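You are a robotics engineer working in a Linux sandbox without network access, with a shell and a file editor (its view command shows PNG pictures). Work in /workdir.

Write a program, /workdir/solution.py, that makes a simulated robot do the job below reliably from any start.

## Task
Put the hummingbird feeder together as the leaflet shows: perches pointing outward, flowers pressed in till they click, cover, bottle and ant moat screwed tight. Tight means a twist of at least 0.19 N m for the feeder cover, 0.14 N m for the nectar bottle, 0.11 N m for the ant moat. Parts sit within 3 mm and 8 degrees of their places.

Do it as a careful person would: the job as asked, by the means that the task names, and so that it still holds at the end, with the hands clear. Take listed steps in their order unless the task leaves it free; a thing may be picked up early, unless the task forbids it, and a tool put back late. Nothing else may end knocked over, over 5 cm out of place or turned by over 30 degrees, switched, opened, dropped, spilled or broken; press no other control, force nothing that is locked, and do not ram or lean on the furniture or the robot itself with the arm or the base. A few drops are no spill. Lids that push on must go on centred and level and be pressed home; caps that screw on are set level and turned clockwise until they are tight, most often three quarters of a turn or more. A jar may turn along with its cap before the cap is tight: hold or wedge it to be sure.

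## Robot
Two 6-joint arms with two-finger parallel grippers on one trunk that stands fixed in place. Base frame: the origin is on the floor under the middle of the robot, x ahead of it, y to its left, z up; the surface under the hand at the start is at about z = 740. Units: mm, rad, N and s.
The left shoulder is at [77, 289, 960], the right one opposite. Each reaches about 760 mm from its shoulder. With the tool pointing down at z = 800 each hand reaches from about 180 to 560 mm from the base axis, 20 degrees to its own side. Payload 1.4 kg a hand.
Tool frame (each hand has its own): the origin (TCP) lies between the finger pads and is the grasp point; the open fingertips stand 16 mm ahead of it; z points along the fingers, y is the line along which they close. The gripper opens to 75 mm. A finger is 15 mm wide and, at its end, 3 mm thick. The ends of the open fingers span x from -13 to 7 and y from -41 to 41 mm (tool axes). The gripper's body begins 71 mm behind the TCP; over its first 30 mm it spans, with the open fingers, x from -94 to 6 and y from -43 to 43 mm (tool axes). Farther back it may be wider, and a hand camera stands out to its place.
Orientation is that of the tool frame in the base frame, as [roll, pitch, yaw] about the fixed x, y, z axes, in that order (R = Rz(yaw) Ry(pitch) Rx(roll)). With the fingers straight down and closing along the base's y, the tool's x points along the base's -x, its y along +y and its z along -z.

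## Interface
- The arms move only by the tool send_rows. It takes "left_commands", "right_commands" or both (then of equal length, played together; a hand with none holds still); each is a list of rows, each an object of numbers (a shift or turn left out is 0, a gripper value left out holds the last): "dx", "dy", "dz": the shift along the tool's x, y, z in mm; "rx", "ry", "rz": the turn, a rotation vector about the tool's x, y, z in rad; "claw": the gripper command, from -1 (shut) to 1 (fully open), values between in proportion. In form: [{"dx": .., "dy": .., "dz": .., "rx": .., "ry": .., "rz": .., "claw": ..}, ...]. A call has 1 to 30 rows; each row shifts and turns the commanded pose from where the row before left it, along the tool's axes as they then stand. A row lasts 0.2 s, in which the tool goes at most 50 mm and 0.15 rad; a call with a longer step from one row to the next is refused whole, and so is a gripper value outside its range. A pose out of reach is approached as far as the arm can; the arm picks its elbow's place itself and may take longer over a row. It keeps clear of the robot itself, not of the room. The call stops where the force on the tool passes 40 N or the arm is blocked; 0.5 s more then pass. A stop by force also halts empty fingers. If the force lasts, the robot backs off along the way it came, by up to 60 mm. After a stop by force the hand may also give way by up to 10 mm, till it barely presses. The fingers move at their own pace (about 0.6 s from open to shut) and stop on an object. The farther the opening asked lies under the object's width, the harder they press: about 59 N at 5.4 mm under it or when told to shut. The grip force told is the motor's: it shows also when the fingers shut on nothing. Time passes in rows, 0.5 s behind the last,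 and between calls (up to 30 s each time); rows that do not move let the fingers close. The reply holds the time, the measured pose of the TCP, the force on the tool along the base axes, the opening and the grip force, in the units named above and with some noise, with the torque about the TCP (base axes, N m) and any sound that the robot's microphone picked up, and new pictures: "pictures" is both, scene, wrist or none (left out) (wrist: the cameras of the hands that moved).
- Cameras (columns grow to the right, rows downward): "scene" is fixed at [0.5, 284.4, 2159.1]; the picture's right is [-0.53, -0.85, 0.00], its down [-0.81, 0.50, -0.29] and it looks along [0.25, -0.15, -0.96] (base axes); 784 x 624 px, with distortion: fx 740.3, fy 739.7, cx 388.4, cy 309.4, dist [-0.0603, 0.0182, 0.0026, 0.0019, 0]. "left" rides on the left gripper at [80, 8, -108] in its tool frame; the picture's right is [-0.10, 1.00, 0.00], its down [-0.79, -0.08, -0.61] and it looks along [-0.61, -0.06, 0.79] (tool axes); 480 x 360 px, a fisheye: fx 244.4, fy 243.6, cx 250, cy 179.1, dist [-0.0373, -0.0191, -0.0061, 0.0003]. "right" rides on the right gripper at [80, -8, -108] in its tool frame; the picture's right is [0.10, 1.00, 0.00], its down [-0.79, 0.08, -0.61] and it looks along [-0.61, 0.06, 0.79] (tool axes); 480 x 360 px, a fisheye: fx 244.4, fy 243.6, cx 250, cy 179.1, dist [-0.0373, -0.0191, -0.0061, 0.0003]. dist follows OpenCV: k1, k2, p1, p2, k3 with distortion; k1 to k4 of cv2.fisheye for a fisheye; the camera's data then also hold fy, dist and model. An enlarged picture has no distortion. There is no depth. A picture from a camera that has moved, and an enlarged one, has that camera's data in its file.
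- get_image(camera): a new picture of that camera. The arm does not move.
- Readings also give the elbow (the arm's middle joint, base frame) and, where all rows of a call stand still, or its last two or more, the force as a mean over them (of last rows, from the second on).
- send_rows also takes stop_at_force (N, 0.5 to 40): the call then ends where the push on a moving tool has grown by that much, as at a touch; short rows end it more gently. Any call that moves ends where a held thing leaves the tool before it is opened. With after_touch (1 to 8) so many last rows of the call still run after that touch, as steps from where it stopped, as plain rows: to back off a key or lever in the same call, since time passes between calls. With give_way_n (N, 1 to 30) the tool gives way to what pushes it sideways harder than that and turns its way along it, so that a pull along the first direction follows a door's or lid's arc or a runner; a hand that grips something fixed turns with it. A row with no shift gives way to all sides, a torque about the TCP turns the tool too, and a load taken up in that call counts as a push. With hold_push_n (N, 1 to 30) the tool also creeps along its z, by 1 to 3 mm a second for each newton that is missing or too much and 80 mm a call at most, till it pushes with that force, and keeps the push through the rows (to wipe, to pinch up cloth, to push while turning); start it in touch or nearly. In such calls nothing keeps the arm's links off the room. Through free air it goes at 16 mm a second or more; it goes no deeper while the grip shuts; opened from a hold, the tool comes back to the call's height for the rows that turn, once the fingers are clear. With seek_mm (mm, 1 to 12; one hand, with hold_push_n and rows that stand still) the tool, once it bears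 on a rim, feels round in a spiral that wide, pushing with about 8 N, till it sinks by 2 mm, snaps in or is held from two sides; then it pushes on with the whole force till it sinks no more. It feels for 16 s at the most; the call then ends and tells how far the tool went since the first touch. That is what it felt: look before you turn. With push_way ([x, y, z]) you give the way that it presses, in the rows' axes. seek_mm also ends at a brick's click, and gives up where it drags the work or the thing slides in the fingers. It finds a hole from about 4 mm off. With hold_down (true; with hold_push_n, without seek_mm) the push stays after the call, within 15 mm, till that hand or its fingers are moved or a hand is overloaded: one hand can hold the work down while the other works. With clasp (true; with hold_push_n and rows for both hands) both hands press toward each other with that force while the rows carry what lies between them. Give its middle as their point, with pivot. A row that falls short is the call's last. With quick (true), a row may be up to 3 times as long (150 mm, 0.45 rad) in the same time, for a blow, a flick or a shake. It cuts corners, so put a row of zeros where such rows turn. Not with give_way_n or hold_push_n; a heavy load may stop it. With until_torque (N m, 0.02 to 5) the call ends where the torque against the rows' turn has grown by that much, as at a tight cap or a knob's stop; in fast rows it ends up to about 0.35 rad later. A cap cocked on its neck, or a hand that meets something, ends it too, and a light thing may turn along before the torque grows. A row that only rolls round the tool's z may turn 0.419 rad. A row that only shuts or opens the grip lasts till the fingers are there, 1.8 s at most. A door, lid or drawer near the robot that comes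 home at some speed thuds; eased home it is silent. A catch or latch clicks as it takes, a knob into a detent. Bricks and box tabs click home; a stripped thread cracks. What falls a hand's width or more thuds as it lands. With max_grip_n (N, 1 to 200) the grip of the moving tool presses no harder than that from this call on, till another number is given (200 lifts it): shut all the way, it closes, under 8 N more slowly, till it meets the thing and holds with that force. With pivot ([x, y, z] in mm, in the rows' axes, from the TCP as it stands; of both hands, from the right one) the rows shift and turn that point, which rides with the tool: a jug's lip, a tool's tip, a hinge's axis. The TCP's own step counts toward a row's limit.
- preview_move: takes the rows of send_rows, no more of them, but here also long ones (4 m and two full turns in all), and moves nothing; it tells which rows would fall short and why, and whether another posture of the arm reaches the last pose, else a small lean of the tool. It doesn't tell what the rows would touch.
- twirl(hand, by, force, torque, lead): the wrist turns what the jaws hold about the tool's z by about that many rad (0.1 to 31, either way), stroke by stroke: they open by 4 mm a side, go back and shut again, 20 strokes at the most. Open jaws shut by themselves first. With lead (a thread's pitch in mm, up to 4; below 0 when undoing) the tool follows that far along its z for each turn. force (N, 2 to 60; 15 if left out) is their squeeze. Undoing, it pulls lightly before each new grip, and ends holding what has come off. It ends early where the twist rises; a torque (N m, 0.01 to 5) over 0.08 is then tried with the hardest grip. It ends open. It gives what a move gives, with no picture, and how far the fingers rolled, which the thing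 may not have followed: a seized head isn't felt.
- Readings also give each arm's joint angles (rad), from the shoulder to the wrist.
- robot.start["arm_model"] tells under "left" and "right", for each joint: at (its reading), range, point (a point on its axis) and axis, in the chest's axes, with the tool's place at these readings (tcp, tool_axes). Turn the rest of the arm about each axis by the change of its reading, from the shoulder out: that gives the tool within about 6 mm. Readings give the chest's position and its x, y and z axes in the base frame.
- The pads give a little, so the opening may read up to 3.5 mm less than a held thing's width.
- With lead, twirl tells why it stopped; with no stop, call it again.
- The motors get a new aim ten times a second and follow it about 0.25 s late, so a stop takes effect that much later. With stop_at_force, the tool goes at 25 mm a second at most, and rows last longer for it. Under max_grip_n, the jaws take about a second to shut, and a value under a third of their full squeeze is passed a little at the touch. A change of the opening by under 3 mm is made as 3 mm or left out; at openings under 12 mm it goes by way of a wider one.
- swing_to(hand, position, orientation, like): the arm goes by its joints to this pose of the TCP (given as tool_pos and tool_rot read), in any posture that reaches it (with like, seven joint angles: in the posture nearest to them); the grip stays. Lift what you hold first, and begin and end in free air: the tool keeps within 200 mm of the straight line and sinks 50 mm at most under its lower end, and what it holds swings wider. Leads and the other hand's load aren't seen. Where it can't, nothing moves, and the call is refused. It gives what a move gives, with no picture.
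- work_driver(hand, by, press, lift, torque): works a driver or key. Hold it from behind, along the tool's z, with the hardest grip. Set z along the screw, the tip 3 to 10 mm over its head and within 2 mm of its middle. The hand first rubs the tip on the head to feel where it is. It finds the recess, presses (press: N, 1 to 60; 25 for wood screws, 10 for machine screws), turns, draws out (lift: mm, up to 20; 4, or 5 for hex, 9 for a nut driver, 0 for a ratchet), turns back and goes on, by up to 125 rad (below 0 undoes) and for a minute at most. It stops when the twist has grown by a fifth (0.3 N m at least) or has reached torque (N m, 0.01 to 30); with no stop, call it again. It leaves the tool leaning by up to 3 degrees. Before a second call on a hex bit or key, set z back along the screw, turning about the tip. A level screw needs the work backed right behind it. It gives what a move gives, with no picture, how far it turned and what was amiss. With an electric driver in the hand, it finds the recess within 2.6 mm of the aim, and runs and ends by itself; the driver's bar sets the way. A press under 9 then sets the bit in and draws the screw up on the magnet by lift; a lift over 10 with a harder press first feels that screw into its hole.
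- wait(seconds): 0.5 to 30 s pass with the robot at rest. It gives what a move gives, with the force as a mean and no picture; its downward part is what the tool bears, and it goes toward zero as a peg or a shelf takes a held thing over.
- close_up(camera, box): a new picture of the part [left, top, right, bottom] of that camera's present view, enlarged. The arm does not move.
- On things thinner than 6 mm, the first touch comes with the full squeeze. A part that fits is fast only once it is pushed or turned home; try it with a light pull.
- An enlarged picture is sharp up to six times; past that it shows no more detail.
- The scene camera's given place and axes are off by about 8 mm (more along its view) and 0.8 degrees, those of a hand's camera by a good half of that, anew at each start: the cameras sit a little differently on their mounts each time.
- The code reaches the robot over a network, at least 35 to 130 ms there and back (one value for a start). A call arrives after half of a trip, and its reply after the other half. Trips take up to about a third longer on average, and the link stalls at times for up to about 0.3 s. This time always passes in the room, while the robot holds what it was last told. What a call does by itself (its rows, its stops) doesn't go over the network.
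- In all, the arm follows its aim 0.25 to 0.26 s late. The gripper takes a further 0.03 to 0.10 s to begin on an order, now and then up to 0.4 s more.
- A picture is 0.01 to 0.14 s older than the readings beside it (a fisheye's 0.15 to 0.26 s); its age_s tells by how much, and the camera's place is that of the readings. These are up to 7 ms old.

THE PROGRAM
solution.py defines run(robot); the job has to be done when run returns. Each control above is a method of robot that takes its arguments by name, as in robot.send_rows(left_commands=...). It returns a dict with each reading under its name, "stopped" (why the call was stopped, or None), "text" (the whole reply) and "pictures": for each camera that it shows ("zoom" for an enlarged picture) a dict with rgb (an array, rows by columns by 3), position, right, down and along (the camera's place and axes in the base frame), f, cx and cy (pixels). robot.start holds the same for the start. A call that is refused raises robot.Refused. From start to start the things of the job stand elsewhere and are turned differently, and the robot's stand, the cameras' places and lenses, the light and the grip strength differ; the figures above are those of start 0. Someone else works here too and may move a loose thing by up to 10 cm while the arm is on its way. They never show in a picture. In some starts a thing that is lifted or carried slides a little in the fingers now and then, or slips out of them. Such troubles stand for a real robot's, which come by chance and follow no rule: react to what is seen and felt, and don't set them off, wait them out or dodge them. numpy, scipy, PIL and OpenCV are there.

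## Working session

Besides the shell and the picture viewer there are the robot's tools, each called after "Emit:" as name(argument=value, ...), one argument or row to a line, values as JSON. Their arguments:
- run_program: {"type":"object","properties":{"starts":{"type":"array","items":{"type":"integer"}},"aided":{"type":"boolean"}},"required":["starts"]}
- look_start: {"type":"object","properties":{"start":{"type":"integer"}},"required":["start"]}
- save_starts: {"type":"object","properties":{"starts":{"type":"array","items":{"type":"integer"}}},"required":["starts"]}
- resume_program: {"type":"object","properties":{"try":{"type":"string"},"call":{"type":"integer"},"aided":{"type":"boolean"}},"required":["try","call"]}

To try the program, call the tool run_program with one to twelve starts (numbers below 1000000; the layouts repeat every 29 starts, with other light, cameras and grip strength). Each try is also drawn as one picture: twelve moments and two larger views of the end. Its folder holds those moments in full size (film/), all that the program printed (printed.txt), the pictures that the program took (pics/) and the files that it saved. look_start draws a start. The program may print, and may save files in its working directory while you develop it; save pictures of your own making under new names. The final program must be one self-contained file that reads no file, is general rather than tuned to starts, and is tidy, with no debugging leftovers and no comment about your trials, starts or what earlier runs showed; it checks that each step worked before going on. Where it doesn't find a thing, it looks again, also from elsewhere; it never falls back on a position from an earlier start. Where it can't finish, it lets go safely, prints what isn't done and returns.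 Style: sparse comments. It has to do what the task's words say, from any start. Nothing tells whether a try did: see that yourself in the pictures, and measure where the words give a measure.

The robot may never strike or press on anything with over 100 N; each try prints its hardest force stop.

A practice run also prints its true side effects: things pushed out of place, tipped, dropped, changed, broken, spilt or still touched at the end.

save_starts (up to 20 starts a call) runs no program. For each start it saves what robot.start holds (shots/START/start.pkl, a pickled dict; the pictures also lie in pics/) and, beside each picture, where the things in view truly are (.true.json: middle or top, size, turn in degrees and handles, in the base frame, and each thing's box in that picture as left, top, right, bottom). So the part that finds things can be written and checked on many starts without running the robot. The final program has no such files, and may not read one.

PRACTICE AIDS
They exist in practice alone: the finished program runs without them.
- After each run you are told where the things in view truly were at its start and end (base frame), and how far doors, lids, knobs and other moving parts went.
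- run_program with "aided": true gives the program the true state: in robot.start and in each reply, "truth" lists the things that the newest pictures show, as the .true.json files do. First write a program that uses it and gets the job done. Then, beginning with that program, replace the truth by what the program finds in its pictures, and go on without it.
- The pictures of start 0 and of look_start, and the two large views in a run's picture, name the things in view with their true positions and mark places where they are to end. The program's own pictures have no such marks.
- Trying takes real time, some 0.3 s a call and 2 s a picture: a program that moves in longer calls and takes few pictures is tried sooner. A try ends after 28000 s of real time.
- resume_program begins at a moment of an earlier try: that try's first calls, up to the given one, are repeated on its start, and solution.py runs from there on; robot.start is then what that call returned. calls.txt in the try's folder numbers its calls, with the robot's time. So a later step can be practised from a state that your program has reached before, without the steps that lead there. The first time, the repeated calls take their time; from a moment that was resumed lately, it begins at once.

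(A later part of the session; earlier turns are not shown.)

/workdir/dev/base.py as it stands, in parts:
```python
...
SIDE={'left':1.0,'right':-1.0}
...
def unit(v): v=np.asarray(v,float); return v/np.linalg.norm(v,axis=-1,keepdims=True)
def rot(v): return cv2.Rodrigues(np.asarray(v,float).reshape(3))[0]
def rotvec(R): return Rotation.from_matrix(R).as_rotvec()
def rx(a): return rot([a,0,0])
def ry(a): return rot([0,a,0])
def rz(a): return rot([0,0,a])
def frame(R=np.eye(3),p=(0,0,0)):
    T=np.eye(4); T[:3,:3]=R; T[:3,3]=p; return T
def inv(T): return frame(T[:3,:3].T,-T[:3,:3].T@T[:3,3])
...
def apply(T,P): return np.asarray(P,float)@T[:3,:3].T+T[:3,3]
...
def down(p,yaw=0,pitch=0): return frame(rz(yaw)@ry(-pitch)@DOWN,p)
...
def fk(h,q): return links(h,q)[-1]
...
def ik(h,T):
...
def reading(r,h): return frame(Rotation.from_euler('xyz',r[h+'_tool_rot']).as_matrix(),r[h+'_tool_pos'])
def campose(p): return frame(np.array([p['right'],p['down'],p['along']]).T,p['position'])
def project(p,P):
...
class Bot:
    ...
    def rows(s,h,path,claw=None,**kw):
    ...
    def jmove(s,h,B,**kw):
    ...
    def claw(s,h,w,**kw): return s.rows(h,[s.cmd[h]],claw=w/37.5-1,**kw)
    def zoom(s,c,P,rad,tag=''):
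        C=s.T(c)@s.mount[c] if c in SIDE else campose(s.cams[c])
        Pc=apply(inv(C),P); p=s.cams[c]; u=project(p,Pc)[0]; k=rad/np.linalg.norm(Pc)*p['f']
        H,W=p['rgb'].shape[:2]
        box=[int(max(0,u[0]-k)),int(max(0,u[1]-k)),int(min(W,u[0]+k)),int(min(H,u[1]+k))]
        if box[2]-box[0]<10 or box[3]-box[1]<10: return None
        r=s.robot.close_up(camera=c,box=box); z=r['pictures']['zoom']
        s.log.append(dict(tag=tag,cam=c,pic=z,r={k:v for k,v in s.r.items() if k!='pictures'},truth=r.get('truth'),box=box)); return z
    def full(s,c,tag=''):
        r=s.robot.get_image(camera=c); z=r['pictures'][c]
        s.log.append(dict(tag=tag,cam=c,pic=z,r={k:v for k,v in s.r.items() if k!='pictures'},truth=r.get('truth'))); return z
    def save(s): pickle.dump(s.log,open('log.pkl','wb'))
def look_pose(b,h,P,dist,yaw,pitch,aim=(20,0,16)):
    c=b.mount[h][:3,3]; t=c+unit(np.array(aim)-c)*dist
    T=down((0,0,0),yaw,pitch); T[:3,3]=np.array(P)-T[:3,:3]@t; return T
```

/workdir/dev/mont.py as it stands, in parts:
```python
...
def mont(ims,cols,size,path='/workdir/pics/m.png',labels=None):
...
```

```bash
cd /workdir/dev; cat > fit0.py <<'E'
from base import *
from scipy.spatial import ConvexHull
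from scipy.ndimage import map_coordinates
def lathe(prof,n=32,c=(0,0)):
    a=np.arange(n)*2*np.pi/n; k=2/(1+np.cos(np.pi/n))
    return np.vstack([np.c_[c[0]+k*r*np.cos(a),c[1]+k*r*np.sin(a),np.full(n,z)] for r,z in prof])
def box(x0,x1,y0,y1,z0,z1): return np.array([[x,y,z] for x in (x0,x1) for y in (y0,y1) for z in (z0,z1)],float)
def circ(r,z,c=(0,0),n=16): return lathe([(r,z)],n,c)
def rect(x0,x1,y0,y1,z): return np.array([[x0,y0,z],[x1,y0,z],[x1,y1,z],[x0,y1,z]],float)
A5=np.arange(5)*2*np.pi/5
def cover(p):
    return [lathe([(p['R'],0),(p['R'],p['h1']),(p['R2'],p['h'])],64),lathe([(p['rs'],p['h']),(p['rs'],p['H'])])],[circ(p['rh'],p['h'],p['Rh']*np.array([np.cos(a),np.sin(a)])) for a in A5]+[circ(p['ri'],p['H'],n=24)]
def basin(p):
    return [lathe([(p['R'],0),(p['R'],p['H'])],64)]+[box(55,p['L'],-p['w'],p['w'],0,p['h'])@rz(a).T for a in A5],[rect(p['Rh']-p['a'],p['Rh']+p['a'],-p['b'],p['b'],p['h'])@rz(a).T for a in A5]
def flower(p):
    return [lathe([(p['rk'],0),(p['rk'],p['H']-1),(p['rk']-1,p['H'])],20),lathe([(p['rs']-.7,-p['s']),(p['rs'],.7-p['s']),(p['rs'],0)],16),lathe([(8,0),(8,p['t'])],12)]+[lathe([(p['rp'],0),(p['rp'],p['t'])],20,p['Rp']*np.array([np.cos(a),np.sin(a)])) for a in A5],[circ(p['rd'],p['H'],n=12)]
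def rod(a,b,r,ch=0,n=12):
    a,b=np.array(a,float),np.array(b,float); L=np.linalg.norm(b-a); z=(b-a)/L; x=unit(np.cross(z,[0.01,0.02,1.]) if abs(z[2])<.9 else np.cross(z,[1,0,0.])); R=np.c_[x,np.cross(z,x),z]
    return lathe([(r-ch,0),(r,ch),(r,L-ch),(r-ch,L)] if ch else [(r,0),(r,L)],n)@R.T+a
def perch(p):
    return [box(p['x0'],p['x1'],-p['w'],p['w'],0,p['H']),box(-p['a'],p['a'],-p['b'],p['b'],-p['s'],0),rod((0,0,p['za']),(p['L'],0,p['za']),p['r']),rod((p['L'],-p['W'],p['za']),(p['L'],p['W'],p['za']),p['r2'],0.8)],[]
def moat(p):
    ring=[(p['Rr']*np.cos(a),0,p['zr']+p['Rr']*np.sin(a)) for a in np.arange(13)*np.pi/6]
    return [lathe([(p['r0'],0),(p['r0'],p['h0'])]),lathe([(p['R0'],p['h0']),(p['R'],p['h1']),(p['R'],p['H'])]),rod((0,0,p['H']),(0,0,p['zr']-p['Rr']),p['rp'])]+[rod(a,b,p['rr'],n=8) for a,b in zip(ring,ring[1:])],[]
P0=dict(cover=dict(R=64.7,h1=12,R2=63,h=14,rs=17,H=32,rh=3.8,Rh=42,ri=12.5),basin=dict(R=61,H=28,L=88,w=10,h=16,Rh=76,a=4.3,b=5.3),
 flower=dict(rk=6.5,H=13,rs=3.5,s=8,t=2,rp=6,Rp=8,rd=1.5),perch=dict(x0=-9,x1=9,w=8,H=14,a=4,b=5,s=12,za=7,L=34.5,r=2.5,r2=2.5,W=18),
 moat=dict(r0=13,h0=12,R0=20,R=22.2,h1=15,H=38,zr=58,Rr=7.5,rr=1.7,rp=2.2))
MAKE=dict(cover=cover,basin=basin,flower=flower,perch=perch,moat=moat)
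COL=dict(cover='red',basin='red',moat='red',flower='yellow',perch='green')
def member(rgb,col):
    f=cv2.GaussianBlur(rgb.astype(np.float32),(0,0),0.8); r,g,b=f[...,0],f[...,1],f[...,2]
    if col=='red': return (r-np.maximum(g,b))
    if col=='green': return (g-np.maximum(r,b))
    if col=='yellow': return np.minimum(r,g)-b
    return r
def planes(V): return np.unique(ConvexHull(V).equations.round(5),axis=0)
def hit(E,o,D):
    den=D@E[:,:3].T; num=-(E[:,:3]@o+E[:,3]); t=num/np.where(abs(den)<1e-12,1e-12,den)
    t0=np.where(den<0,t,-1e9).max(1); t1=np.where(den>=0,t,1e9).min(1); return np.where((t0<t1)&(t1>0),t0,np.inf)
def samples(model,T,pic,sp=5):
    pieces,holes=model; E=[planes(V) for V in pieces]; o=inv(T)[:3,3]; out=[]; off=0
    for k,V in enumerate(pieces+holes):
        uv=project(pic,apply(T,V)); idx=cv2.convexHull(uv.astype(np.float32),returnPoints=False)[:,0]; j=np.roll(idx,-1)
        seg=uv[j]-uv[idx]; L=np.linalg.norm(seg,axis=1); cum=np.r_[0,np.cumsum(L)]; n=max(8,int(cum[-1]/sp)); s=(np.arange(n)+.5)*cum[-1]/n
        e=np.searchsorted(cum,s)-1; t=(s-cum[e])/L[e]; X=V[idx[e]]*(1-t[:,None])+V[j[e]]*t[:,None]
        u=project(pic,apply(T,X)); N=np.c_[seg[e,1],-seg[e,0]]/L[e,None]; N*=np.sign(((u-uv.mean(0))*N).sum(1))[:,None]
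        if k<len(pieces):
            ok=np.ones(n,bool)
            for w in (1.0,4.0):
                q=u+w*N; D=np.c_[(q-[pic['cx'],pic['cy']])/pic['f'],np.ones(n)]@T[:3,:3]
                for m,Em in enumerate(E):
                    if m!=k: ok&=~np.isfinite(hit(Em,o,D))
        else:
            ok=np.min([hit(Em,o,X-o) for Em in E],0)>0.995
        out.append(np.c_[off+idx[e],off+j[e],t,N,np.full(n,k>=len(pieces))][ok]); off+=len(V)
    return np.vstack(out)
def pts(model,S):
    V=np.vstack(model[0]+model[1]); return V[S[:,0].astype(int)]*(1-S[:,2:3])+V[S[:,1].astype(int)]*S[:,2:3]
def measure(pic,col,u,S,rng):
    if 'M' not in pic: pic['M']={}
    for c in (col,'v'):
        if c not in pic['M']: pic['M'][c]=member(pic['rgb'],c)
    N=S[:,3:5]; s=np.arange(-rng-3,rng+3.1,0.5); P=u[:,None]+s[None,:,None]*N[:,None]
    g=lambda im: map_coordinates(im,[P[...,1],P[...,0]],order=1,mode='nearest')
    hole=S[:,5]>0; v=g(pic['M']['v']); m=g(pic['M'][col])
    prof=np.where(hole[:,None],-v,m); d=prof[:,:-4]-prof[:,4:]; sc=s[2:-2]
    lo,hi=prof[:,8:],prof[:,:-8]; d=d[:,2:-2]; sc=sc[2:-2]
    good=np.where(hole[:,None],-hi<-0.8*lo,(lo<0.35*hi+3)&(v[:,8:]>55))
    w=d*good*np.exp(-0.5*(sc/rng)**2); k=np.clip(w.argmax(1),1,len(sc)-2); i=np.arange(len(k))
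    a,b,c=d[i,k-1],d[i,k],d[i,k+1]; x=sc[k]+0.5*np.clip(0.5*(a-c)/np.minimum(a-2*b+c,-1e-6),-1,1)
    H,W=pic['rgb'].shape[:2]
    ok=(w[i,k]>5)&(u[:,0]>3)&(u[:,1]>3)&(u[:,0]<W-4)&(u[:,1]<H-4)
    return u+x[:,None]*N,ok
def upd(T,x): return T@frame(rot(x[3:]),x[:3])
def fit(name,par,views,keys=(),sched=(25,15,10,6,4,3,3),prior=1e-3):
    par=dict(par); Ts=[v[1].copy() for v in views]; par0=dict(par)
    for rng in sched:
        model=MAKE[name](par); dm=[MAKE[name]({**par,k:par[k]+.01}) for k in keys]; data=[]
        for (pic,_),T in zip(views,Ts):
            S=samples(model,T,pic); X=pts(model,S); m,ok=measure(pic,COL[name],project(pic,apply(T,X)),S,rng); S=S[ok]
            data.append((pic,X[ok],m[ok],S[:,3:5],[(pts(d,S)-X[ok])*100 for d in dm],len(ok)))
        dp=np.zeros(len(keys))
        for it in range(4):
            n=6*len(Ts)+len(keys); Hs=np.eye(n)*prior; g=np.zeros(n); st=[]
            for i,(pic,X,m,N,dX,tot) in enumerate(data):
                X=X+sum(d*a for d,a in zip(dX,dp)); f=lambda T,X: ((project(pic,apply(T,X))-m)*N).sum(1)
                r=f(Ts[i],X); J=np.zeros((len(r),n))
                for a in range(6): e=np.zeros(6); e[a]=1e-4; J[:,6*i+a]=(f(upd(Ts[i],e),X)-r)/1e-4
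                for a,d in enumerate(dX): J[:,6*len(Ts)+a]=(f(Ts[i],X+d*1e-3)-r)/1e-3
                w=1/(1+(r/(rng/5))**2); Hs+=J.T@(J*w[:,None]); g+=J.T@(w*r); st.append((round(float(np.median(abs(r))),2),round(float((abs(r)<1.5).sum()/tot),2)))
                if rng>8: Hs[6*i+3:6*i+6,6*i+3:6*i+6]+=np.eye(3)*1e5
            if len(keys): Hs[-len(keys):,-len(keys):]+=np.eye(len(keys))*1
            x=-np.linalg.solve(Hs,g); Ts=[upd(T,x[6*i:6*i+6]) for i,T in enumerate(Ts)]; dp+=x[6*len(Ts):]
        for k,a in zip(keys,dp): par[k]+=a
    return Ts,par,st
def draw(name,par,pic,T):
    model=MAKE[name](par); S=samples(model,T,pic,3); im=pic['rgb'].copy()
    for u in project(pic,apply(T,pts(model,S))): cv2.circle(im,(int(u[0]*16),int(u[1]*16)),8,(0,255,255),-1,cv2.LINE_AA,4)
    return im
def sil(model,T,pic):
    m=np.zeros(pic['rgb'].shape[:2],np.uint8)
    for V in model[0]: cv2.fillConvexPoly(m,cv2.convexHull(project(pic,apply(T,V)).astype(np.int32)),1)
    return m
def init(name,par,pic,cands):
    mem=member(pic['rgb'],COL[name])>(45 if name=='flower' else 12 if name=='perch' else 30); n,lab,st,cen=cv2.connectedComponentsWithStats(mem.astype(np.uint8)); model=MAKE[name](par)
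    u=project(pic,cands[0][:3,3])[0]; k=1+np.argmax(st[1:,4]/(50+np.linalg.norm(cen[1:]-u,axis=1))**2); blob=lab==k; best=[]
    for T in cands:
        T=T.copy()
        for _ in range(3):
            m=sil(model,T,pic); M=cv2.moments(m,True)
            if M['m00']<1: break
            T[:2,3]+=(cen[k]-[M['m10']/M['m00'],M['m01']/M['m00']])*T[2,3]/pic['f']
        m=sil(model,T,pic)>0; best.append(((m&blob).sum()/(m|blob).sum(),T))
    return [T for s,T in sorted(best,key=lambda a:-a[0])]
E
cat > g1.py <<'E'
from fit0 import *; from mont import mont
import sys
L=pickle.load(open('../runs/006_start1/log.pkl','rb')); d=np.radians
def W(p,yaw,pitch=0): return frame(rz(d(yaw))@ry(d(pitch)),p)
sets=dict(cover=([13,15,17,19,21,23],[W((390,-247,740),-70+a) for a in range(0,72,6)],['h1','R2','h','rs','H','rh','Rh','ri']),
 basin=([45,47,49,51],[W((540,-44,740),a) for a in range(0,72,6)],['R','H','w','h','Rh','a','b']),
 flower=([25,27,29,31,33,55,57,59,61,63,65,67],None,['rk','H','rs','s','t','rp','rd']),
 perch=([35,37,39,41,43,69,77,79],None,['x0','x1','w','H','a','b','s','za','L','r','r2']),
 moat=([1,5,7],None,['r0','h0','R0','h1','H','zr','Rr','rr','rp']))
name=sys.argv[1]; idx,c,keys=sets[name]; views=[]
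for i in idx:
    pic=L[i]['pic']; C=inv(campose(pic))
    if name=='flower': c=[W((408,-86,748) if i<50 else (340,260,748),a) for a in range(0,72,8)]
    if name=='perch': c=[W((328,-68,755) if i<50 else (340,139,755),(144 if i<50 else -39)+a,27) for a in range(-10,11,5)]
    if name=='moat': c=[W((502,-474,762) if i<2 else (546,-496,762),a,90)@frame(rz(d(b)),(0,0,-33)) for a in range(0,360,10) for b in range(0,180,30)]
    res=[fit(name,P0[name],[(pic,T)]) for T in init(name,P0[name],pic,[C@T for T in c])[:(12 if name=='cover' else 3)]]
    Ts,_,st=max(res,key=lambda r:r[2][0][1]); views.append((pic,Ts[0])); print(i,st,end=' ')
Ts,par,st=fit(name,P0[name],views,keys,sched=(8,8,6,5,4,3,3,3)); print(); print(st); print({k:round(float(v),2) for k,v in par.items()})
for i,T in zip(idx,Ts):
    Wd=campose(L[i]['pic'])@T; print(i,Wd[:3,3],np.degrees(Wd[:2,2]),np.degrees(np.arctan2(Wd[1,0],Wd[0,0])).round(1))
mont([draw(name,par,v[0],T) for v,T in zip(views,Ts)][:4],4,480,f'/workdir/pics/{name}.png')
E
for n in cover basin flower perch moat; do echo == $n; python3 g1.py $n; done; python3 -c "
from PIL import Image
W=Image.new('RGB',(1920,480*5))
for i,n in enumerate('cover basin flower perch moat'.split()): W.paste(Image.open(f'/workdir/pics/{n}.png'),(0,480*i))
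W.resize((1440,1800)).save('/workdir/pics/m.png')"
```

```text
== cover
13 [(0.47, 0.75)] 15 [(0.38, 0.83)] 17 [(0.44, 0.81)] 19 [(0.46, 0.77)] 21 [(0.45, 0.84)] 23 [(0.42, 0.76)] 
[(0.21, 0.95), (0.16, 0.97), (0.16, 0.98), (0.23, 0.97), (0.23, 0.96), (0.18, 0.97)]
{'R': 64.7, 'h1': 10.38, 'R2': 62.72, 'h': 12.29, 'rs': 21.99, 'H': 29.73, 'rh': 4.04, 'Rh': 43.95, 'ri': 13.39}
13 [ 394.16 -246.94  740.54] [-2.25  0.07] -17.0
15 [ 394.96 -240.9   744.9 ] [-2.41 -1.31] -17.0
17 [ 396.81 -245.37  749.26] [-2.09 -0.65] -17.5
19 [ 396.72 -246.19  740.03] [-1.83  0.34] -17.3
21 [ 394.22 -249.54  741.66] [-1.4   1.04] -17.1
23 [ 390.23 -244.13  738.3 ] [-1.62  0.74] -16.9
== basin
45 [(0.55, 0.82)] 47 [(0.42, 0.68)] 49 [(0.49, 0.77)] 51 [(0.37, 0.73)] 
[(0.17, 0.89), (0.22, 0.8), (0.24, 0.82), (0.25, 0.77)]
{'R': 59.47, 'H': 27.1, 'L': 88.0, 'w': 9.68, 'h': 15.21, 'Rh': 75.22, 'a': 4.05, 'b': 5.02}
45 [550.24 -33.1  745.35] [-2.24 -1.88] 46.0
47 [554.26 -34.11 752.24] [-2.   -1.44] 45.8
49 [589.89 -20.75 778.55] [-8.17 -3.08] 46.1
51 [550.76 -35.32 742.78] [-1.93  0.03] 46.2
== flower
25 [(0.43, 0.8)] 27 [(0.79, 0.74)] 29 [(0.34, 0.89)] 31 [(0.97, 0.65)] 33 [(0.61, 0.81)] 55 [(0.51, 0.87)] 57 [(0.79, 0.63)] 59 [(0.82, 0.58)] 61 [(0.41, 0.9)] 63 [(0.29, 0.88)] 65 [(0.7, 0.54)] 67 [(0.53, 0.82)] 
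[(0.26, 0.85), (0.17, 0.92), (0.21, 0.99), (0.19, 0.91), (0.26, 0.95), (0.22, 0.94), (0.26, 0.83), (0.3, 0.87), (0.25, 0.96), (0.2, 0.98), (0.18, 0.75), (0.23, 0.97)]
{'rk': 7.01, 'H': 12.96, 'rs': 3.71, 's': 7.69, 't': 2.58, 'rp': 6.55, 'Rp': 8.0, 'rd': 1.59}
25 [408.88 -82.49 742.28] [-1.82 -0.8 ] 54.8
27 [414.79 -77.31 749.58] [-2.2  -2.11] 54.7
29 [414.14 -74.78 743.63] [-1.71 -0.96] 54.5
31 [410.69 -73.72 749.11] [-1.74 -0.44] 54.3
33 [403.44 -73.87 743.53] [-1.73 -0.78] 54.6
55 [338.03 252.12 739.03] [ 0.23 -1.42] -5.5
57 [345.77 250.61 741.11] [ 0.36 -1.93] -5.0
59 [351.8  257.38 741.81] [ 0.62 -2.25] 67.3
61 [348.71 260.16 738.43] [ 1.03 -1.94] 66.6
63 [341.8  263.83 740.76] [ 1.76 -0.82] 66.0
65 [352.   267.29 745.91] [ 1.12 -2.07] 67.0
67 [339.89 274.25 742.54] [ 1.6  -1.28] -5.3
== perch
35 [(0.4, 0.66)] 37 [(0.27, 0.68)] 39 [(0.41, 0.58)] 41 [(0.42, 0.59)] 43 [(0.19, 0.75)] 69 [(0.79, 0.46)] 77 [(0.33, 0.52)] 79 [(0.6, 0.37)] 
[(0.21, 0.82), (0.25, 0.71), (0.15, 0.71), (0.26, 0.75), (0.29, 0.77), (0.31, 0.61), (0.14, 0.64), (0.21, 0.54)]
{'x0': -6.69, 'x1': 12.03, 'w': 7.83, 'H': 13.78, 'a': 3.56, 'b': 4.67, 's': 11.94, 'za': 8.03, 'L': 37.04, 'r': 2.73, 'r2': 2.71, 'W': 18.0}
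35 [340.79 -70.43 748.86] [-22.45  17.2 ] 143.0
37 [343.46 -64.21 753.86] [-21.23  12.89] 141.7
39 [344.21 -62.37 748.59] [-22.84  14.23] 141.4
41 [340.18 -63.78 753.81] [-22.52  15.09] 141.6
43 [335.22 -65.41 750.93] [-22.65  14.86] 142.4
69 [318.83 142.58 746.51] [ 21.18 -16.91] -42.2
77 [339.28 145.72 748.68] [ 20.9  -17.67] -36.9
79 [332.11 158.55 749.12] [ 21.98 -17.24] -37.0
== moat
1 [(0.51, 0.85)] 5 [(0.37, 0.8)] 7 [(0.63, 0.63)] 
[(0.26, 0.94), (0.29, 0.83), (0.3, 0.78)]
{'r0': 14.06, 'h0': 11.16, 'R0': 20.14, 'R': 22.2, 'h1': 13.93, 'H': 35.27, 'zr': 56.29, 'Rr': 7.93, 'rr': 1.8, 'rp': 2.2}
1 [ 482.99 -511.33  761.6 ] [32.68 47.04] 4.2
5 [ 568.36 -535.86  776.5 ] [-30.97  48.18] -146.8
7 [ 568.43 -534.18  766.59] [-31.18  48.05] -146.5
```

View /workdir/pics/m.png

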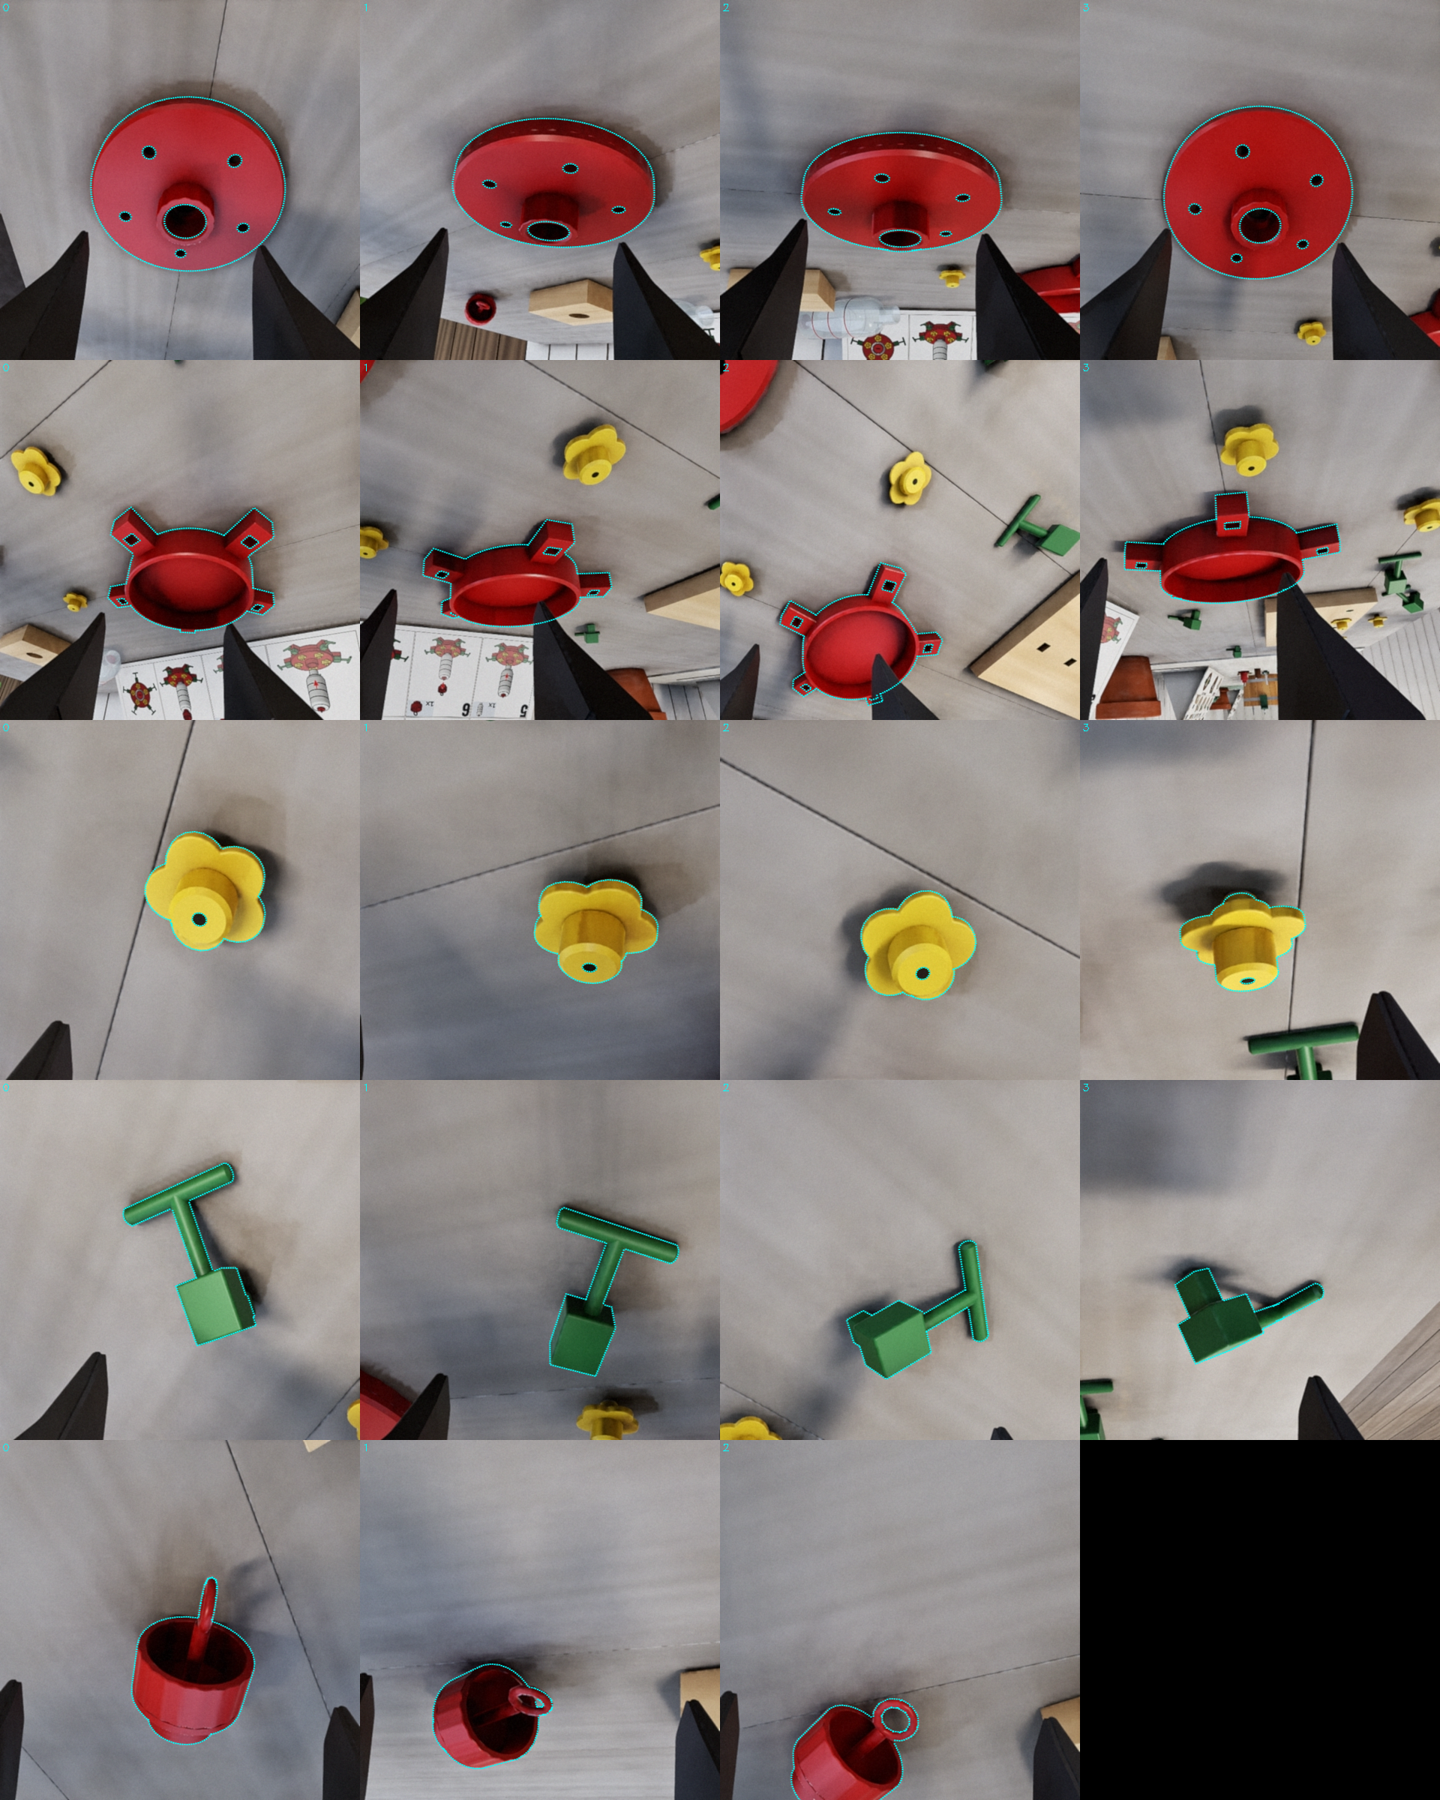

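```bash
cd /workdir; cat > solution.py <<'E'
import sys; sys.path.insert(0,'/workdir/dev')
from base import *
def run(robot):
    b=Bot(robot); d=np.radians; rng=np.random.default_rng(1)
    def go(h,T):
        b.cmd[h]=b.T(h); b.jmove(h,T); ex=[k for k in b.r if not k.startswith(('left_','right_','chest','time','stopped','text','pictures','truth')) and 'joints allow' not in k]
        b.rows(h,[T]*3); e=inv(T)@b.T(h)
        if ex or np.linalg.norm(e[:3,3])>9: print('odd',h,ik(h,T),e[:3,3],np.degrees(rotvec(e[:3,:3])),[(k,b.r.get(k)) for k in ex],b.r[h+'_wrist_force'])
    go('left',down((230,480,1000))); go('right',down((230,-480,1000)))
    b.full('scene','all'); th=b.log[-1]['truth']; th=th['things'] if isinstance(th,dict) else th
    P={t['name'].split()[-1]:np.array(t['centre']) for t in th}; print(P)
    for h in SIDE:
        for w in (75,45,20):
            b.claw(h,w); b.rows(h,[b.cmd[h]]*2); r=robot.close_up(camera=h,box=[150,110,350,270]); b.log.append(dict(tag='finger',cam=h,pic=r['pictures']['zoom'],w=b.r[h+'_gripper_width']))
        b.claw(h,75)
    for h in SIDE:
        n=0
        for it in range(5000):
            tag='basin' if h=='left' or n%2 else 'cover'
            az=np.arctan2(P[tag][1]-300*SIDE[h],P[tag][0]-60)
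            T=look_pose(b,h,P[tag],rng.uniform(230,400),az+d(rng.uniform(-115,115)),d(rng.uniform(-35,55)),aim=(rng.uniform(15,45),rng.uniform(-60,60),16))
            T=T@frame(rx(d(rng.uniform(-20,20))))
            q=ik(h,T); cam=T@b.mount[h]; u=project(b.cams[h],apply(inv(cam),P[tag]))[0]
            if q is None or q[2]<0.6 or q[2]>2.5 or abs(q[3])>1.45 or abs(q[4])>1.1 or abs(q[5])>1.9 or T[2,3]<860 or cam[2,3]<870 or T[0,3]>560 or T[0,3]<250 or not(120<u[0]<380 and 65<u[1]<150): continue
            a=b.q(h)
            if min(min(M[2,3],(M@b.mount[h])[2,3]) for M in [fk(h,a+(q-a)*t) for t in np.linspace(0,1,10)])<845: continue
            go(h,T); b.zoom(h,P[tag],120 if tag=='basin' else 95,tag); n+=1
            if n>=30: break
        go(h,down((230,480*SIDE[h],1000)))
    b.save()
E
```

```text
(no output)
```

Emit:
run_program(
  starts=[8,10,18,2],
  aided=true,
)

```text
start 8: the program ran to its end; ended at 272 s after 209 calls; force stops 0; side effects: none; picture: runs/008_start8/film.png
truly, at the start (base frame, mm): feeder basin middle [495.0, -50.0, 754.0], turned -90.0 degrees; perch middle [287.0, 77.0, 746.0], turned -170.0 degrees; perch middle [308.0, 457.0, 746.0], turned 107.0 degrees; perch middle [338.0, -86.0, 746.0], turned 114.0 degrees; perch middle [632.0, -130.0, 746.0], turned 62.0 degrees; perch middle [627.0, -39.0, 746.0], turned -105.0 degrees; feeder cover middle [403.0, -280.0, 756.0], turned 180.0 degrees; feeding flower middle [573.0, 137.0, 750.0], turned -53.0 degrees; feeding flower middle [353.0, 305.0, 750.0], turned 93.0 degrees; feeding flower middle [371.0, 255.0, 750.0], turned 93.0 degrees; feeding flower middle [344.0, 171.0, 750.0], turned -109.0 degrees; feeding flower middle [570.0, 209.0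, 750.0], turned -57.0 degrees; nectar bottle middle [410.0, -488.0, 768.0], turned -89.0 degrees; ant moat middle [573.0, -445.0, 762.0], turned 54.0 degrees; drying board middle [450.0, 240.0, 750.0], turned -90.0 degrees; bottle block middle [550.0, -300.0, 755.0], turned -90.0 degrees
truly, at the end (base frame, mm): feeder basin middle [495.0, -50.0, 754.0], turned -90.0 degrees; perch middle [287.0, 77.0, 746.0], turned -170.0 degrees; perch middle [308.0, 457.0, 746.0], turned 107.0 degrees; perch middle [338.0, -86.0, 746.0], turned 114.0 degrees; perch middle [632.0, -130.0, 746.0], turned 62.0 degrees; perch middle [627.0, -39.0, 746.0], turned -105.0 degrees; feeder cover middle [403.0, -280.0, 756.0], turned 180.0 degrees; feeding flower middle [573.0, 137.0, 750.0], turned -53.0 degrees; feeding flower middle [353.0, 305.0, 750.0], turned 93.0 degrees; feeding flower middle [371.0, 255.0, 750.0], turned 93.0 degrees; feeding flower middle [344.0, 171.0, 750.0], turned -109.0 degrees; feeding flower middle [570.0, 209.0, 750.0], turned -57.0 degrees; nectar bottle middle [410.0, -488.0, 768.0], turned -89.0 degrees; ant moat middle [573.0, -445.0, 762.0], turned 54.0 degrees; drying board middle [450.0, 240.0, 750.0], turned -90.0 degrees; bottle block middle [550.0, -300.0, 755.0], turned -90.0 degrees
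{'basin': array([495., -50., 754.]), 'perch': array([627., -39., 746.]), 'cover': array([ 403., -280.,  756.]), 'flower': array([570., 209., 750.]), 'bottle': array([ 410., -488.,  768.]), 'moat': array([ 573., -445.,  762.]), 'board': array([450., 240., 750.]), 'block': array([ 550., -300.,  755.])}

start 10: the program ran to its end; ended at 267 s after 209 calls; force stops 0; side effects: none; picture: runs/008_start10/film.png
truly, at the start (base frame, mm): feeder basin middle [446.0, 95.0, 754.0], turned -72.0 degrees; perch middle [372.0, 570.0, 746.0], turned 165.0 degrees; perch middle [299.0, 474.0, 746.0], turned 92.0 degrees; perch middle [301.0, 264.0, 746.0], turned -142.0 degrees; perch middle [372.0, 345.0, 755.0], turned -23.0 degrees; perch middle [659.0, 478.0, 746.0], turned 169.0 degrees; feeder cover middle [435.0, -185.0, 756.0], turned -117.0 degrees; feeding flower middle [376.0, 242.0, 750.0], turned 76.0 degrees; feeding flower middle [575.0, 412.0, 750.0], turned -79.0 degrees; feeding flower middle [468.0, 549.0, 750.0], turned -178.0 degrees; feeding flower middle [302.0, 85.0, 750.0], turned 80.0 degrees; feeding flower middle [570.0, 310.0, 750.0], turned -112.0 degrees; nectar bottle middle [587.0, -99.0, 768.0], turned -180.0 degrees; ant moat middle [620.0, -395.0, 762.0], turned -77.0 degrees; drying board middle [450.0, 390.0, 750.0], turned -90.0 degrees; bottle block middle [634.0, -184.0, 755.0], turned -80.0 degrees
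truly, at the end (base frame, mm): feeder basin middle [446.0, 95.0, 754.0], turned -72.0 degrees; perch middle [372.0, 570.0, 746.0], turned 165.0 degrees; perch middle [299.0, 474.0, 746.0], turned 92.0 degrees; perch middle [301.0, 264.0, 746.0], turned -142.0 degrees; perch middle [372.0, 345.0, 755.0], turned -23.0 degrees; perch middle [659.0, 478.0, 746.0], turned 169.0 degrees; feeder cover middle [435.0, -185.0, 756.0], turned -117.0 degrees; feeding flower middle [376.0, 242.0, 750.0], turned 76.0 degrees; feeding flower middle [575.0, 412.0, 750.0], turned -79.0 degrees; feeding flower middle [468.0, 549.0, 750.0], turned -178.0 degrees; feeding flower middle [302.0, 85.0, 750.0], turned 80.0 degrees; feeding flower middle [570.0, 310.0, 750.0], turned -112.0 degrees; nectar bottle middle [587.0, -99.0, 768.0], turned -180.0 degrees; ant moat middle [620.0, -395.0, 762.0], turned -77.0 degrees; drying board middle [450.0, 390.0, 750.0], turned -90.0 degrees
{'basin': array([446.,  95., 754.]), 'perch': array([659., 478., 746.]), 'cover': array([ 435., -185.,  756.]), 'flower': array([570., 310., 750.]), 'bottle': array([587., -99., 768.]), 'moat': array([ 620., -395.,  762.]), 'board': array([450., 390., 750.])}

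start 18: the program ran to its end; ended at 279 s after 209 calls; force stops 0; side effects: none; picture: runs/008_start18/film.png
truly, at the start (base frame, mm): feeder basin middle [495.0, 100.0, 754.0], turned -90.0 degrees; perch middle [592.0, 311.0, 746.0], turned -162.0 degrees; perch middle [307.0, 471.0, 746.0], turned -111.0 degrees; perch middle [307.0, 343.0, 746.0], turned -76.0 degrees; perch middle [580.0, 235.0, 746.0], turned -176.0 degrees; perch middle [613.0, 409.0, 746.0], turned 137.0 degrees; feeder cover middle [345.0, -143.0, 756.0], turned -119.0 degrees; feeding flower middle [525.0, 222.0, 750.0], turned 113.0 degrees; feeding flower middle [314.0, 200.0, 750.0], turned -109.0 degrees; feeding flower middle [607.0, 132.0, 750.0], turned -102.0 degrees; feeding flower middle [401.0, 558.0, 750.0], turned -97.0 degrees; feeding flower middle [304.0, 76.0, 750.0], turned 168.0 degrees; nectar bottle middle [566.0, -263.0, 768.0], turned -143.0 degrees; ant moat middle [522.0, -46.0, 762.0], turned 88.0 degrees; drying board middle [450.0, 390.0, 750.0], turned -90.0 degrees; bottle block middle [550.0, -150.0, 755.0], turned -90.0 degrees
truly, at the end (base frame, mm): feeder basin middle [495.0, 100.0, 754.0], turned -90.0 degrees; perch middle [592.0, 311.0, 746.0], turned -162.0 degrees; perch middle [307.0, 471.0, 746.0], turned -111.0 degrees; perch middle [307.0, 343.0, 746.0], turned -76.0 degrees; perch middle [580.0, 235.0, 746.0], turned -176.0 degrees; perch middle [613.0, 409.0, 746.0], turned 137.0 degrees; feeder cover middle [345.0, -143.0, 756.0], turned -119.0 degrees; feeding flower middle [525.0, 222.0, 750.0], turned 113.0 degrees; feeding flower middle [314.0, 200.0, 750.0], turned -109.0 degrees; feeding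 flower middle [607.0, 132.0, 750.0], turned -102.0 degrees; feeding flower middle [401.0, 558.0, 750.0], turned -97.0 degrees; feeding flower middle [304.0, 76.0, 750.0], turned 168.0 degrees; nectar bottle middle [566.0, -263.0, 768.0], turned -143.0 degrees; ant moat middle [522.0, -46.0, 762.0], turned 88.0 degrees; drying board middle [450.0, 390.0, 750.0], turned -90.0 degrees
{'basin': array([495., 100., 754.]), 'perch': array([613., 409., 746.]), 'cover': array([ 345., -143.,  756.]), 'flower': array([304.,  76., 750.]), 'bottle': array([ 566., -263.,  768.]), 'moat': array([522., -46., 762.]), 'board': array([450., 390., 750.])}
odd right [ 0.6   0.85  0.94  1.   -0.04 -0.61] [-6.25  4.7  -6.72] [-0.54 -1.2   0.04] [] [-2.0, -1.6, 0.9]

start 2: the program ran to its end; ended at 269 s after 209 calls; force stops 0; side effects: none; picture: runs/008_start2/film.png
truly, at the start (base frame, mm): feeder basin middle [472.0, 32.0, 754.0], turned -151.0 degrees; perch middle [329.0, 561.0, 746.0], turned 121.0 degrees; perch middle [248.0, 433.0, 746.0], turned -118.0 degrees; perch middle [269.0, 97.0, 746.0], turned -57.0 degrees; perch middle [565.0, 274.0, 746.0], turned 23.0 degrees; perch middle [265.0, 196.0, 746.0], turned 51.0 degrees; feeder cover middle [343.0, -212.0, 756.0], turned -105.0 degrees; feeding flower middle [516.0, 442.0, 750.0], turned 45.0 degrees; feeding flower middle [253.0, 367.0, 750.0], turned 100.0 degrees; feeding flower middle [491.0, 506.0, 750.0], turned -52.0 degrees; feeding flower middle [519.0, 183.0, 750.0], turned -19.0 degrees; feeding flower middle [315.0, 244.0, 750.0], turned 2.0 degrees; nectar bottle middle [587.0, -176.0, 768.0], turned 91.0 degrees; ant moat middle [377.0, -377.0, 762.0], turned 106.0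 degrees; bottle block middle [509.0, -165.0, 755.0], turned -94.0 degrees; drying board middle [400.0, 340.0, 750.0], turned -90.0 degrees
truly, at the end (base frame, mm): feeder basin middle [472.0, 32.0, 754.0], turned -151.0 degrees; perch middle [329.0, 561.0, 746.0], turned 121.0 degrees; perch middle [248.0, 433.0, 746.0], turned -118.0 degrees; perch middle [269.0, 97.0, 746.0], turned -57.0 degrees; perch middle [565.0, 274.0, 746.0], turned 23.0 degrees; perch middle [265.0, 196.0, 746.0], turned 51.0 degrees; feeder cover middle [343.0, -212.0, 756.0], turned -105.0 degrees; feeding flower middle [516.0, 442.0, 750.0], turned 45.0 degrees; feeding flower middle [253.0, 367.0, 750.0], turned 100.0 degrees; feeding flower middle [491.0, 506.0, 750.0], turned -52.0 degrees; feeding flower middle [519.0, 183.0, 750.0], turned -19.0 degrees; feeding flower middle [315.0, 244.0, 750.0], turned 2.0 degrees; nectar bottle middle [587.0, -176.0, 768.0], turned 91.0 degrees; ant moat middle [377.0, -377.0, 762.0], turned 106.0 degrees; drying board middle [400.0, 340.0, 750.0], turned -90.0 degrees
{'basin': array([472.,  32., 754.]), 'perch': array([265., 196., 746.]), 'cover': array([ 343., -212.,  756.]), 'flower': array([315., 244., 750.]), 'bottle': array([ 587., -176.,  768.]), 'moat': array([ 377., -377.,  762.]), 'board': array([400., 340., 750.])}
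```

```bash
cd /workdir/dev; cat > g2.py <<'E'
from fit0 import *; from mont import mont
import sys
P0['cover'].update({'R': 64.7, 'h1': 10.38, 'R2': 62.72, 'h': 12.29, 'rs': 17, 'H': 29.73, 'rh': 4.04, 'Rh': 43.95, 'ri': 13.39})
P0['basin'].update({'R': 59.47, 'H': 27.1, 'L': 88.0, 'w': 9.68, 'h': 15.21, 'Rh': 75.22, 'a': 4.05, 'b': 5.02})
d=np.radians
def W(p,yaw,pitch=0): return frame(rz(d(yaw))@ry(d(pitch)),p)
for s in map(int,sys.argv[1:]):
    L=pickle.load(open(f'../runs/008_start{s}/log.pkl','rb')); th=L[0]['truth']; th=th['things'] if isinstance(th,dict) else th
    tr={t['name'].split()[-1]:t for t in th}; out=[]
    for name in ('basin','cover'):
        views=[]; ls=[]; yaw=None
        for l in L:
            if l['tag']!=name: continue
            pic=l['pic']; C=inv(campose(pic)); c=tr[name]['centre']
            cands=[W((c[0],c[1],740),a) for a in (range(0,72,6) if yaw is None else [yaw])]
            res=[fit(name,P0[name],[(pic,T)]) for T in init(name,P0[name],pic,[C@T for T in cands])]
            Ts,_,st=max(res,key=lambda r:r[2][0][1]); 
            if st[0][1]<0.6: print('bad',st); continue
            if yaw is None: M=campose(pic)@Ts[0]; yaw=np.degrees(np.arctan2(M[1,0],M[0,0])); print(name,yaw,tr[name]['yaw'])
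            views.append((pic,Ts[0])); ls.append(l)
        keys=['h1','R2','h','H','rh','Rh','ri'] if name=='cover' else ['R','H','w','h','Rh','a','b']
        Ts,par,st=fit(name,P0[name],views,keys,sched=(4,3,3)); print(s,name,len(views),{k:round(float(v),2) for k,v in par.items()},np.mean(st,0))
        out+=[dict(name=name,h=l['cam'],C=campose(l['pic']),T=T,r=l['r'],truth=tr[name]) for l,T in zip(ls,Ts)]
    pickle.dump(out,open(f'cal{s}.pkl','wb'))
E
export OMP_NUM_THREADS=1; (python3 g2.py 8 10 > a.txt &  python3 g2.py 18 2 > b.txt; wait); cat a.txt b.txt
python3 - <<'E'
from base import *
for s in (8,10,18,2):
    D=pickle.load(open(f'cal{s}.pkl','rb'))
    for h in SIDE:
        M=np.array([inv(reading(o['r'],h))@o['C'] for o in D if o['h']==h]); print(s,h,M[:,:3,3].mean(0),M[:,:3,3].std(0),Rotation.from_matrix(M[:,:3,:3]).mean().as_rotvec().round(5).tolist())
E
```

```text
basin 38.13747319153638 -90.0
8 basin 45 {'R': 59.47, 'H': 27.4, 'L': 88.0, 'w': 9.76, 'h': 15.32, 'Rh': 75.18, 'a': 4.1, 'b': 5.07} [0.2  0.81]
cover 18.55313201767782 180.0
8 cover 15 {'R': 64.7, 'h1': 10.0, 'R2': 62.74, 'h': 11.94, 'rs': 17.0, 'H': 29.25, 'rh': 4.0, 'Rh': 43.95, 'ri': 13.43} [0.22 0.93]
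basin 53.38662846855129 -72.0
10 basin 45 {'R': 59.69, 'H': 27.26, 'L': 88.0, 'w': 9.72, 'h': 15.44, 'Rh': 75.21, 'a': 4.11, 'b': 5.09} [0.2 0.8]
cover 11.948989011160796 -117.0
10 cover 15 {'R': 64.7, 'h1': 10.32, 'R2': 62.77, 'h': 12.26, 'rs': 17.0, 'H': 29.71, 'rh': 4.15, 'Rh': 43.94, 'ri': 13.46} [0.18 0.91]
basin 31.93688973066737 -90.0
bad [(0.19, 0.54)]
bad [(0.11, 0.54)]
bad [(0.21, 0.57)]
bad [(0.21, 0.58)]
bad [(0.24, 0.56)]
bad [(0.2, 0.56)]
bad [(0.18, 0.58)]
bad [(0.16, 0.59)]
bad [(0.25, 0.58)]
bad [(0.24, 0.57)]
18 basin 35 {'R': 59.66, 'H': 27.46, 'L': 88.0, 'w': 9.67, 'h': 15.55, 'Rh': 75.22, 'a': 4.11, 'b': 5.09} [0.18 0.69]
cover 78.83476269277665 -119.0
18 cover 15 {'R': 64.7, 'h1': 10.53, 'R2': 62.91, 'h': 12.3, 'rs': 17.0, 'H': 29.76, 'rh': 4.07, 'Rh': 43.99, 'ri': 13.45} [0.18 0.83]
basin 45.71371417422788 -151.0
2 basin 45 {'R': 59.6, 'H': 27.25, 'L': 88.0, 'w': 9.74, 'h': 15.34, 'Rh': 75.18, 'a': 4.1, 'b': 5.07} [0.19 0.82]
cover 21.30258425969913 -105.0
2 cover 15 {'R': 64.7, 'h1': 10.21, 'R2': 62.78, 'h': 12.09, 'rs': 17.0, 'H': 29.5, 'rh': 4.16, 'Rh': 43.94, 'ri': 13.49} [0.16 0.9 ]
8 left [  80.03    8.48 -108.3 ] [0.6  0.45 0.28] [-0.49481, -0.54698, 1.60207]
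8 right [  79.86   -7.49 -109.06] [0.49 0.45 0.22] [-0.53338, -0.48332, 1.41677]
10 left [  80.24    8.02 -108.26] [0.41 0.6  0.26] [-0.49652, -0.54665, 1.60158]
10 right [  79.89   -7.78 -109.02] [0.38 0.4  0.19] [-0.53433, -0.48344, 1.41564]
18 left [  79.62    7.33 -107.94] [0.67 0.47 0.3 ] [-0.49493, -0.54745, 1.60244]
18 right [  82.17   -8.32 -106.55] [0.49 0.41 0.32] [-0.53279, -0.48329, 1.41692]
2 left [  79.33    7.47 -107.82] [0.52 0.62 0.23] [-0.49564, -0.54776, 1.60157]
2 right [  79.25   -8.02 -108.75] [0.46 0.49 0.24] [-0.53298, -0.48349, 1.41618]
```

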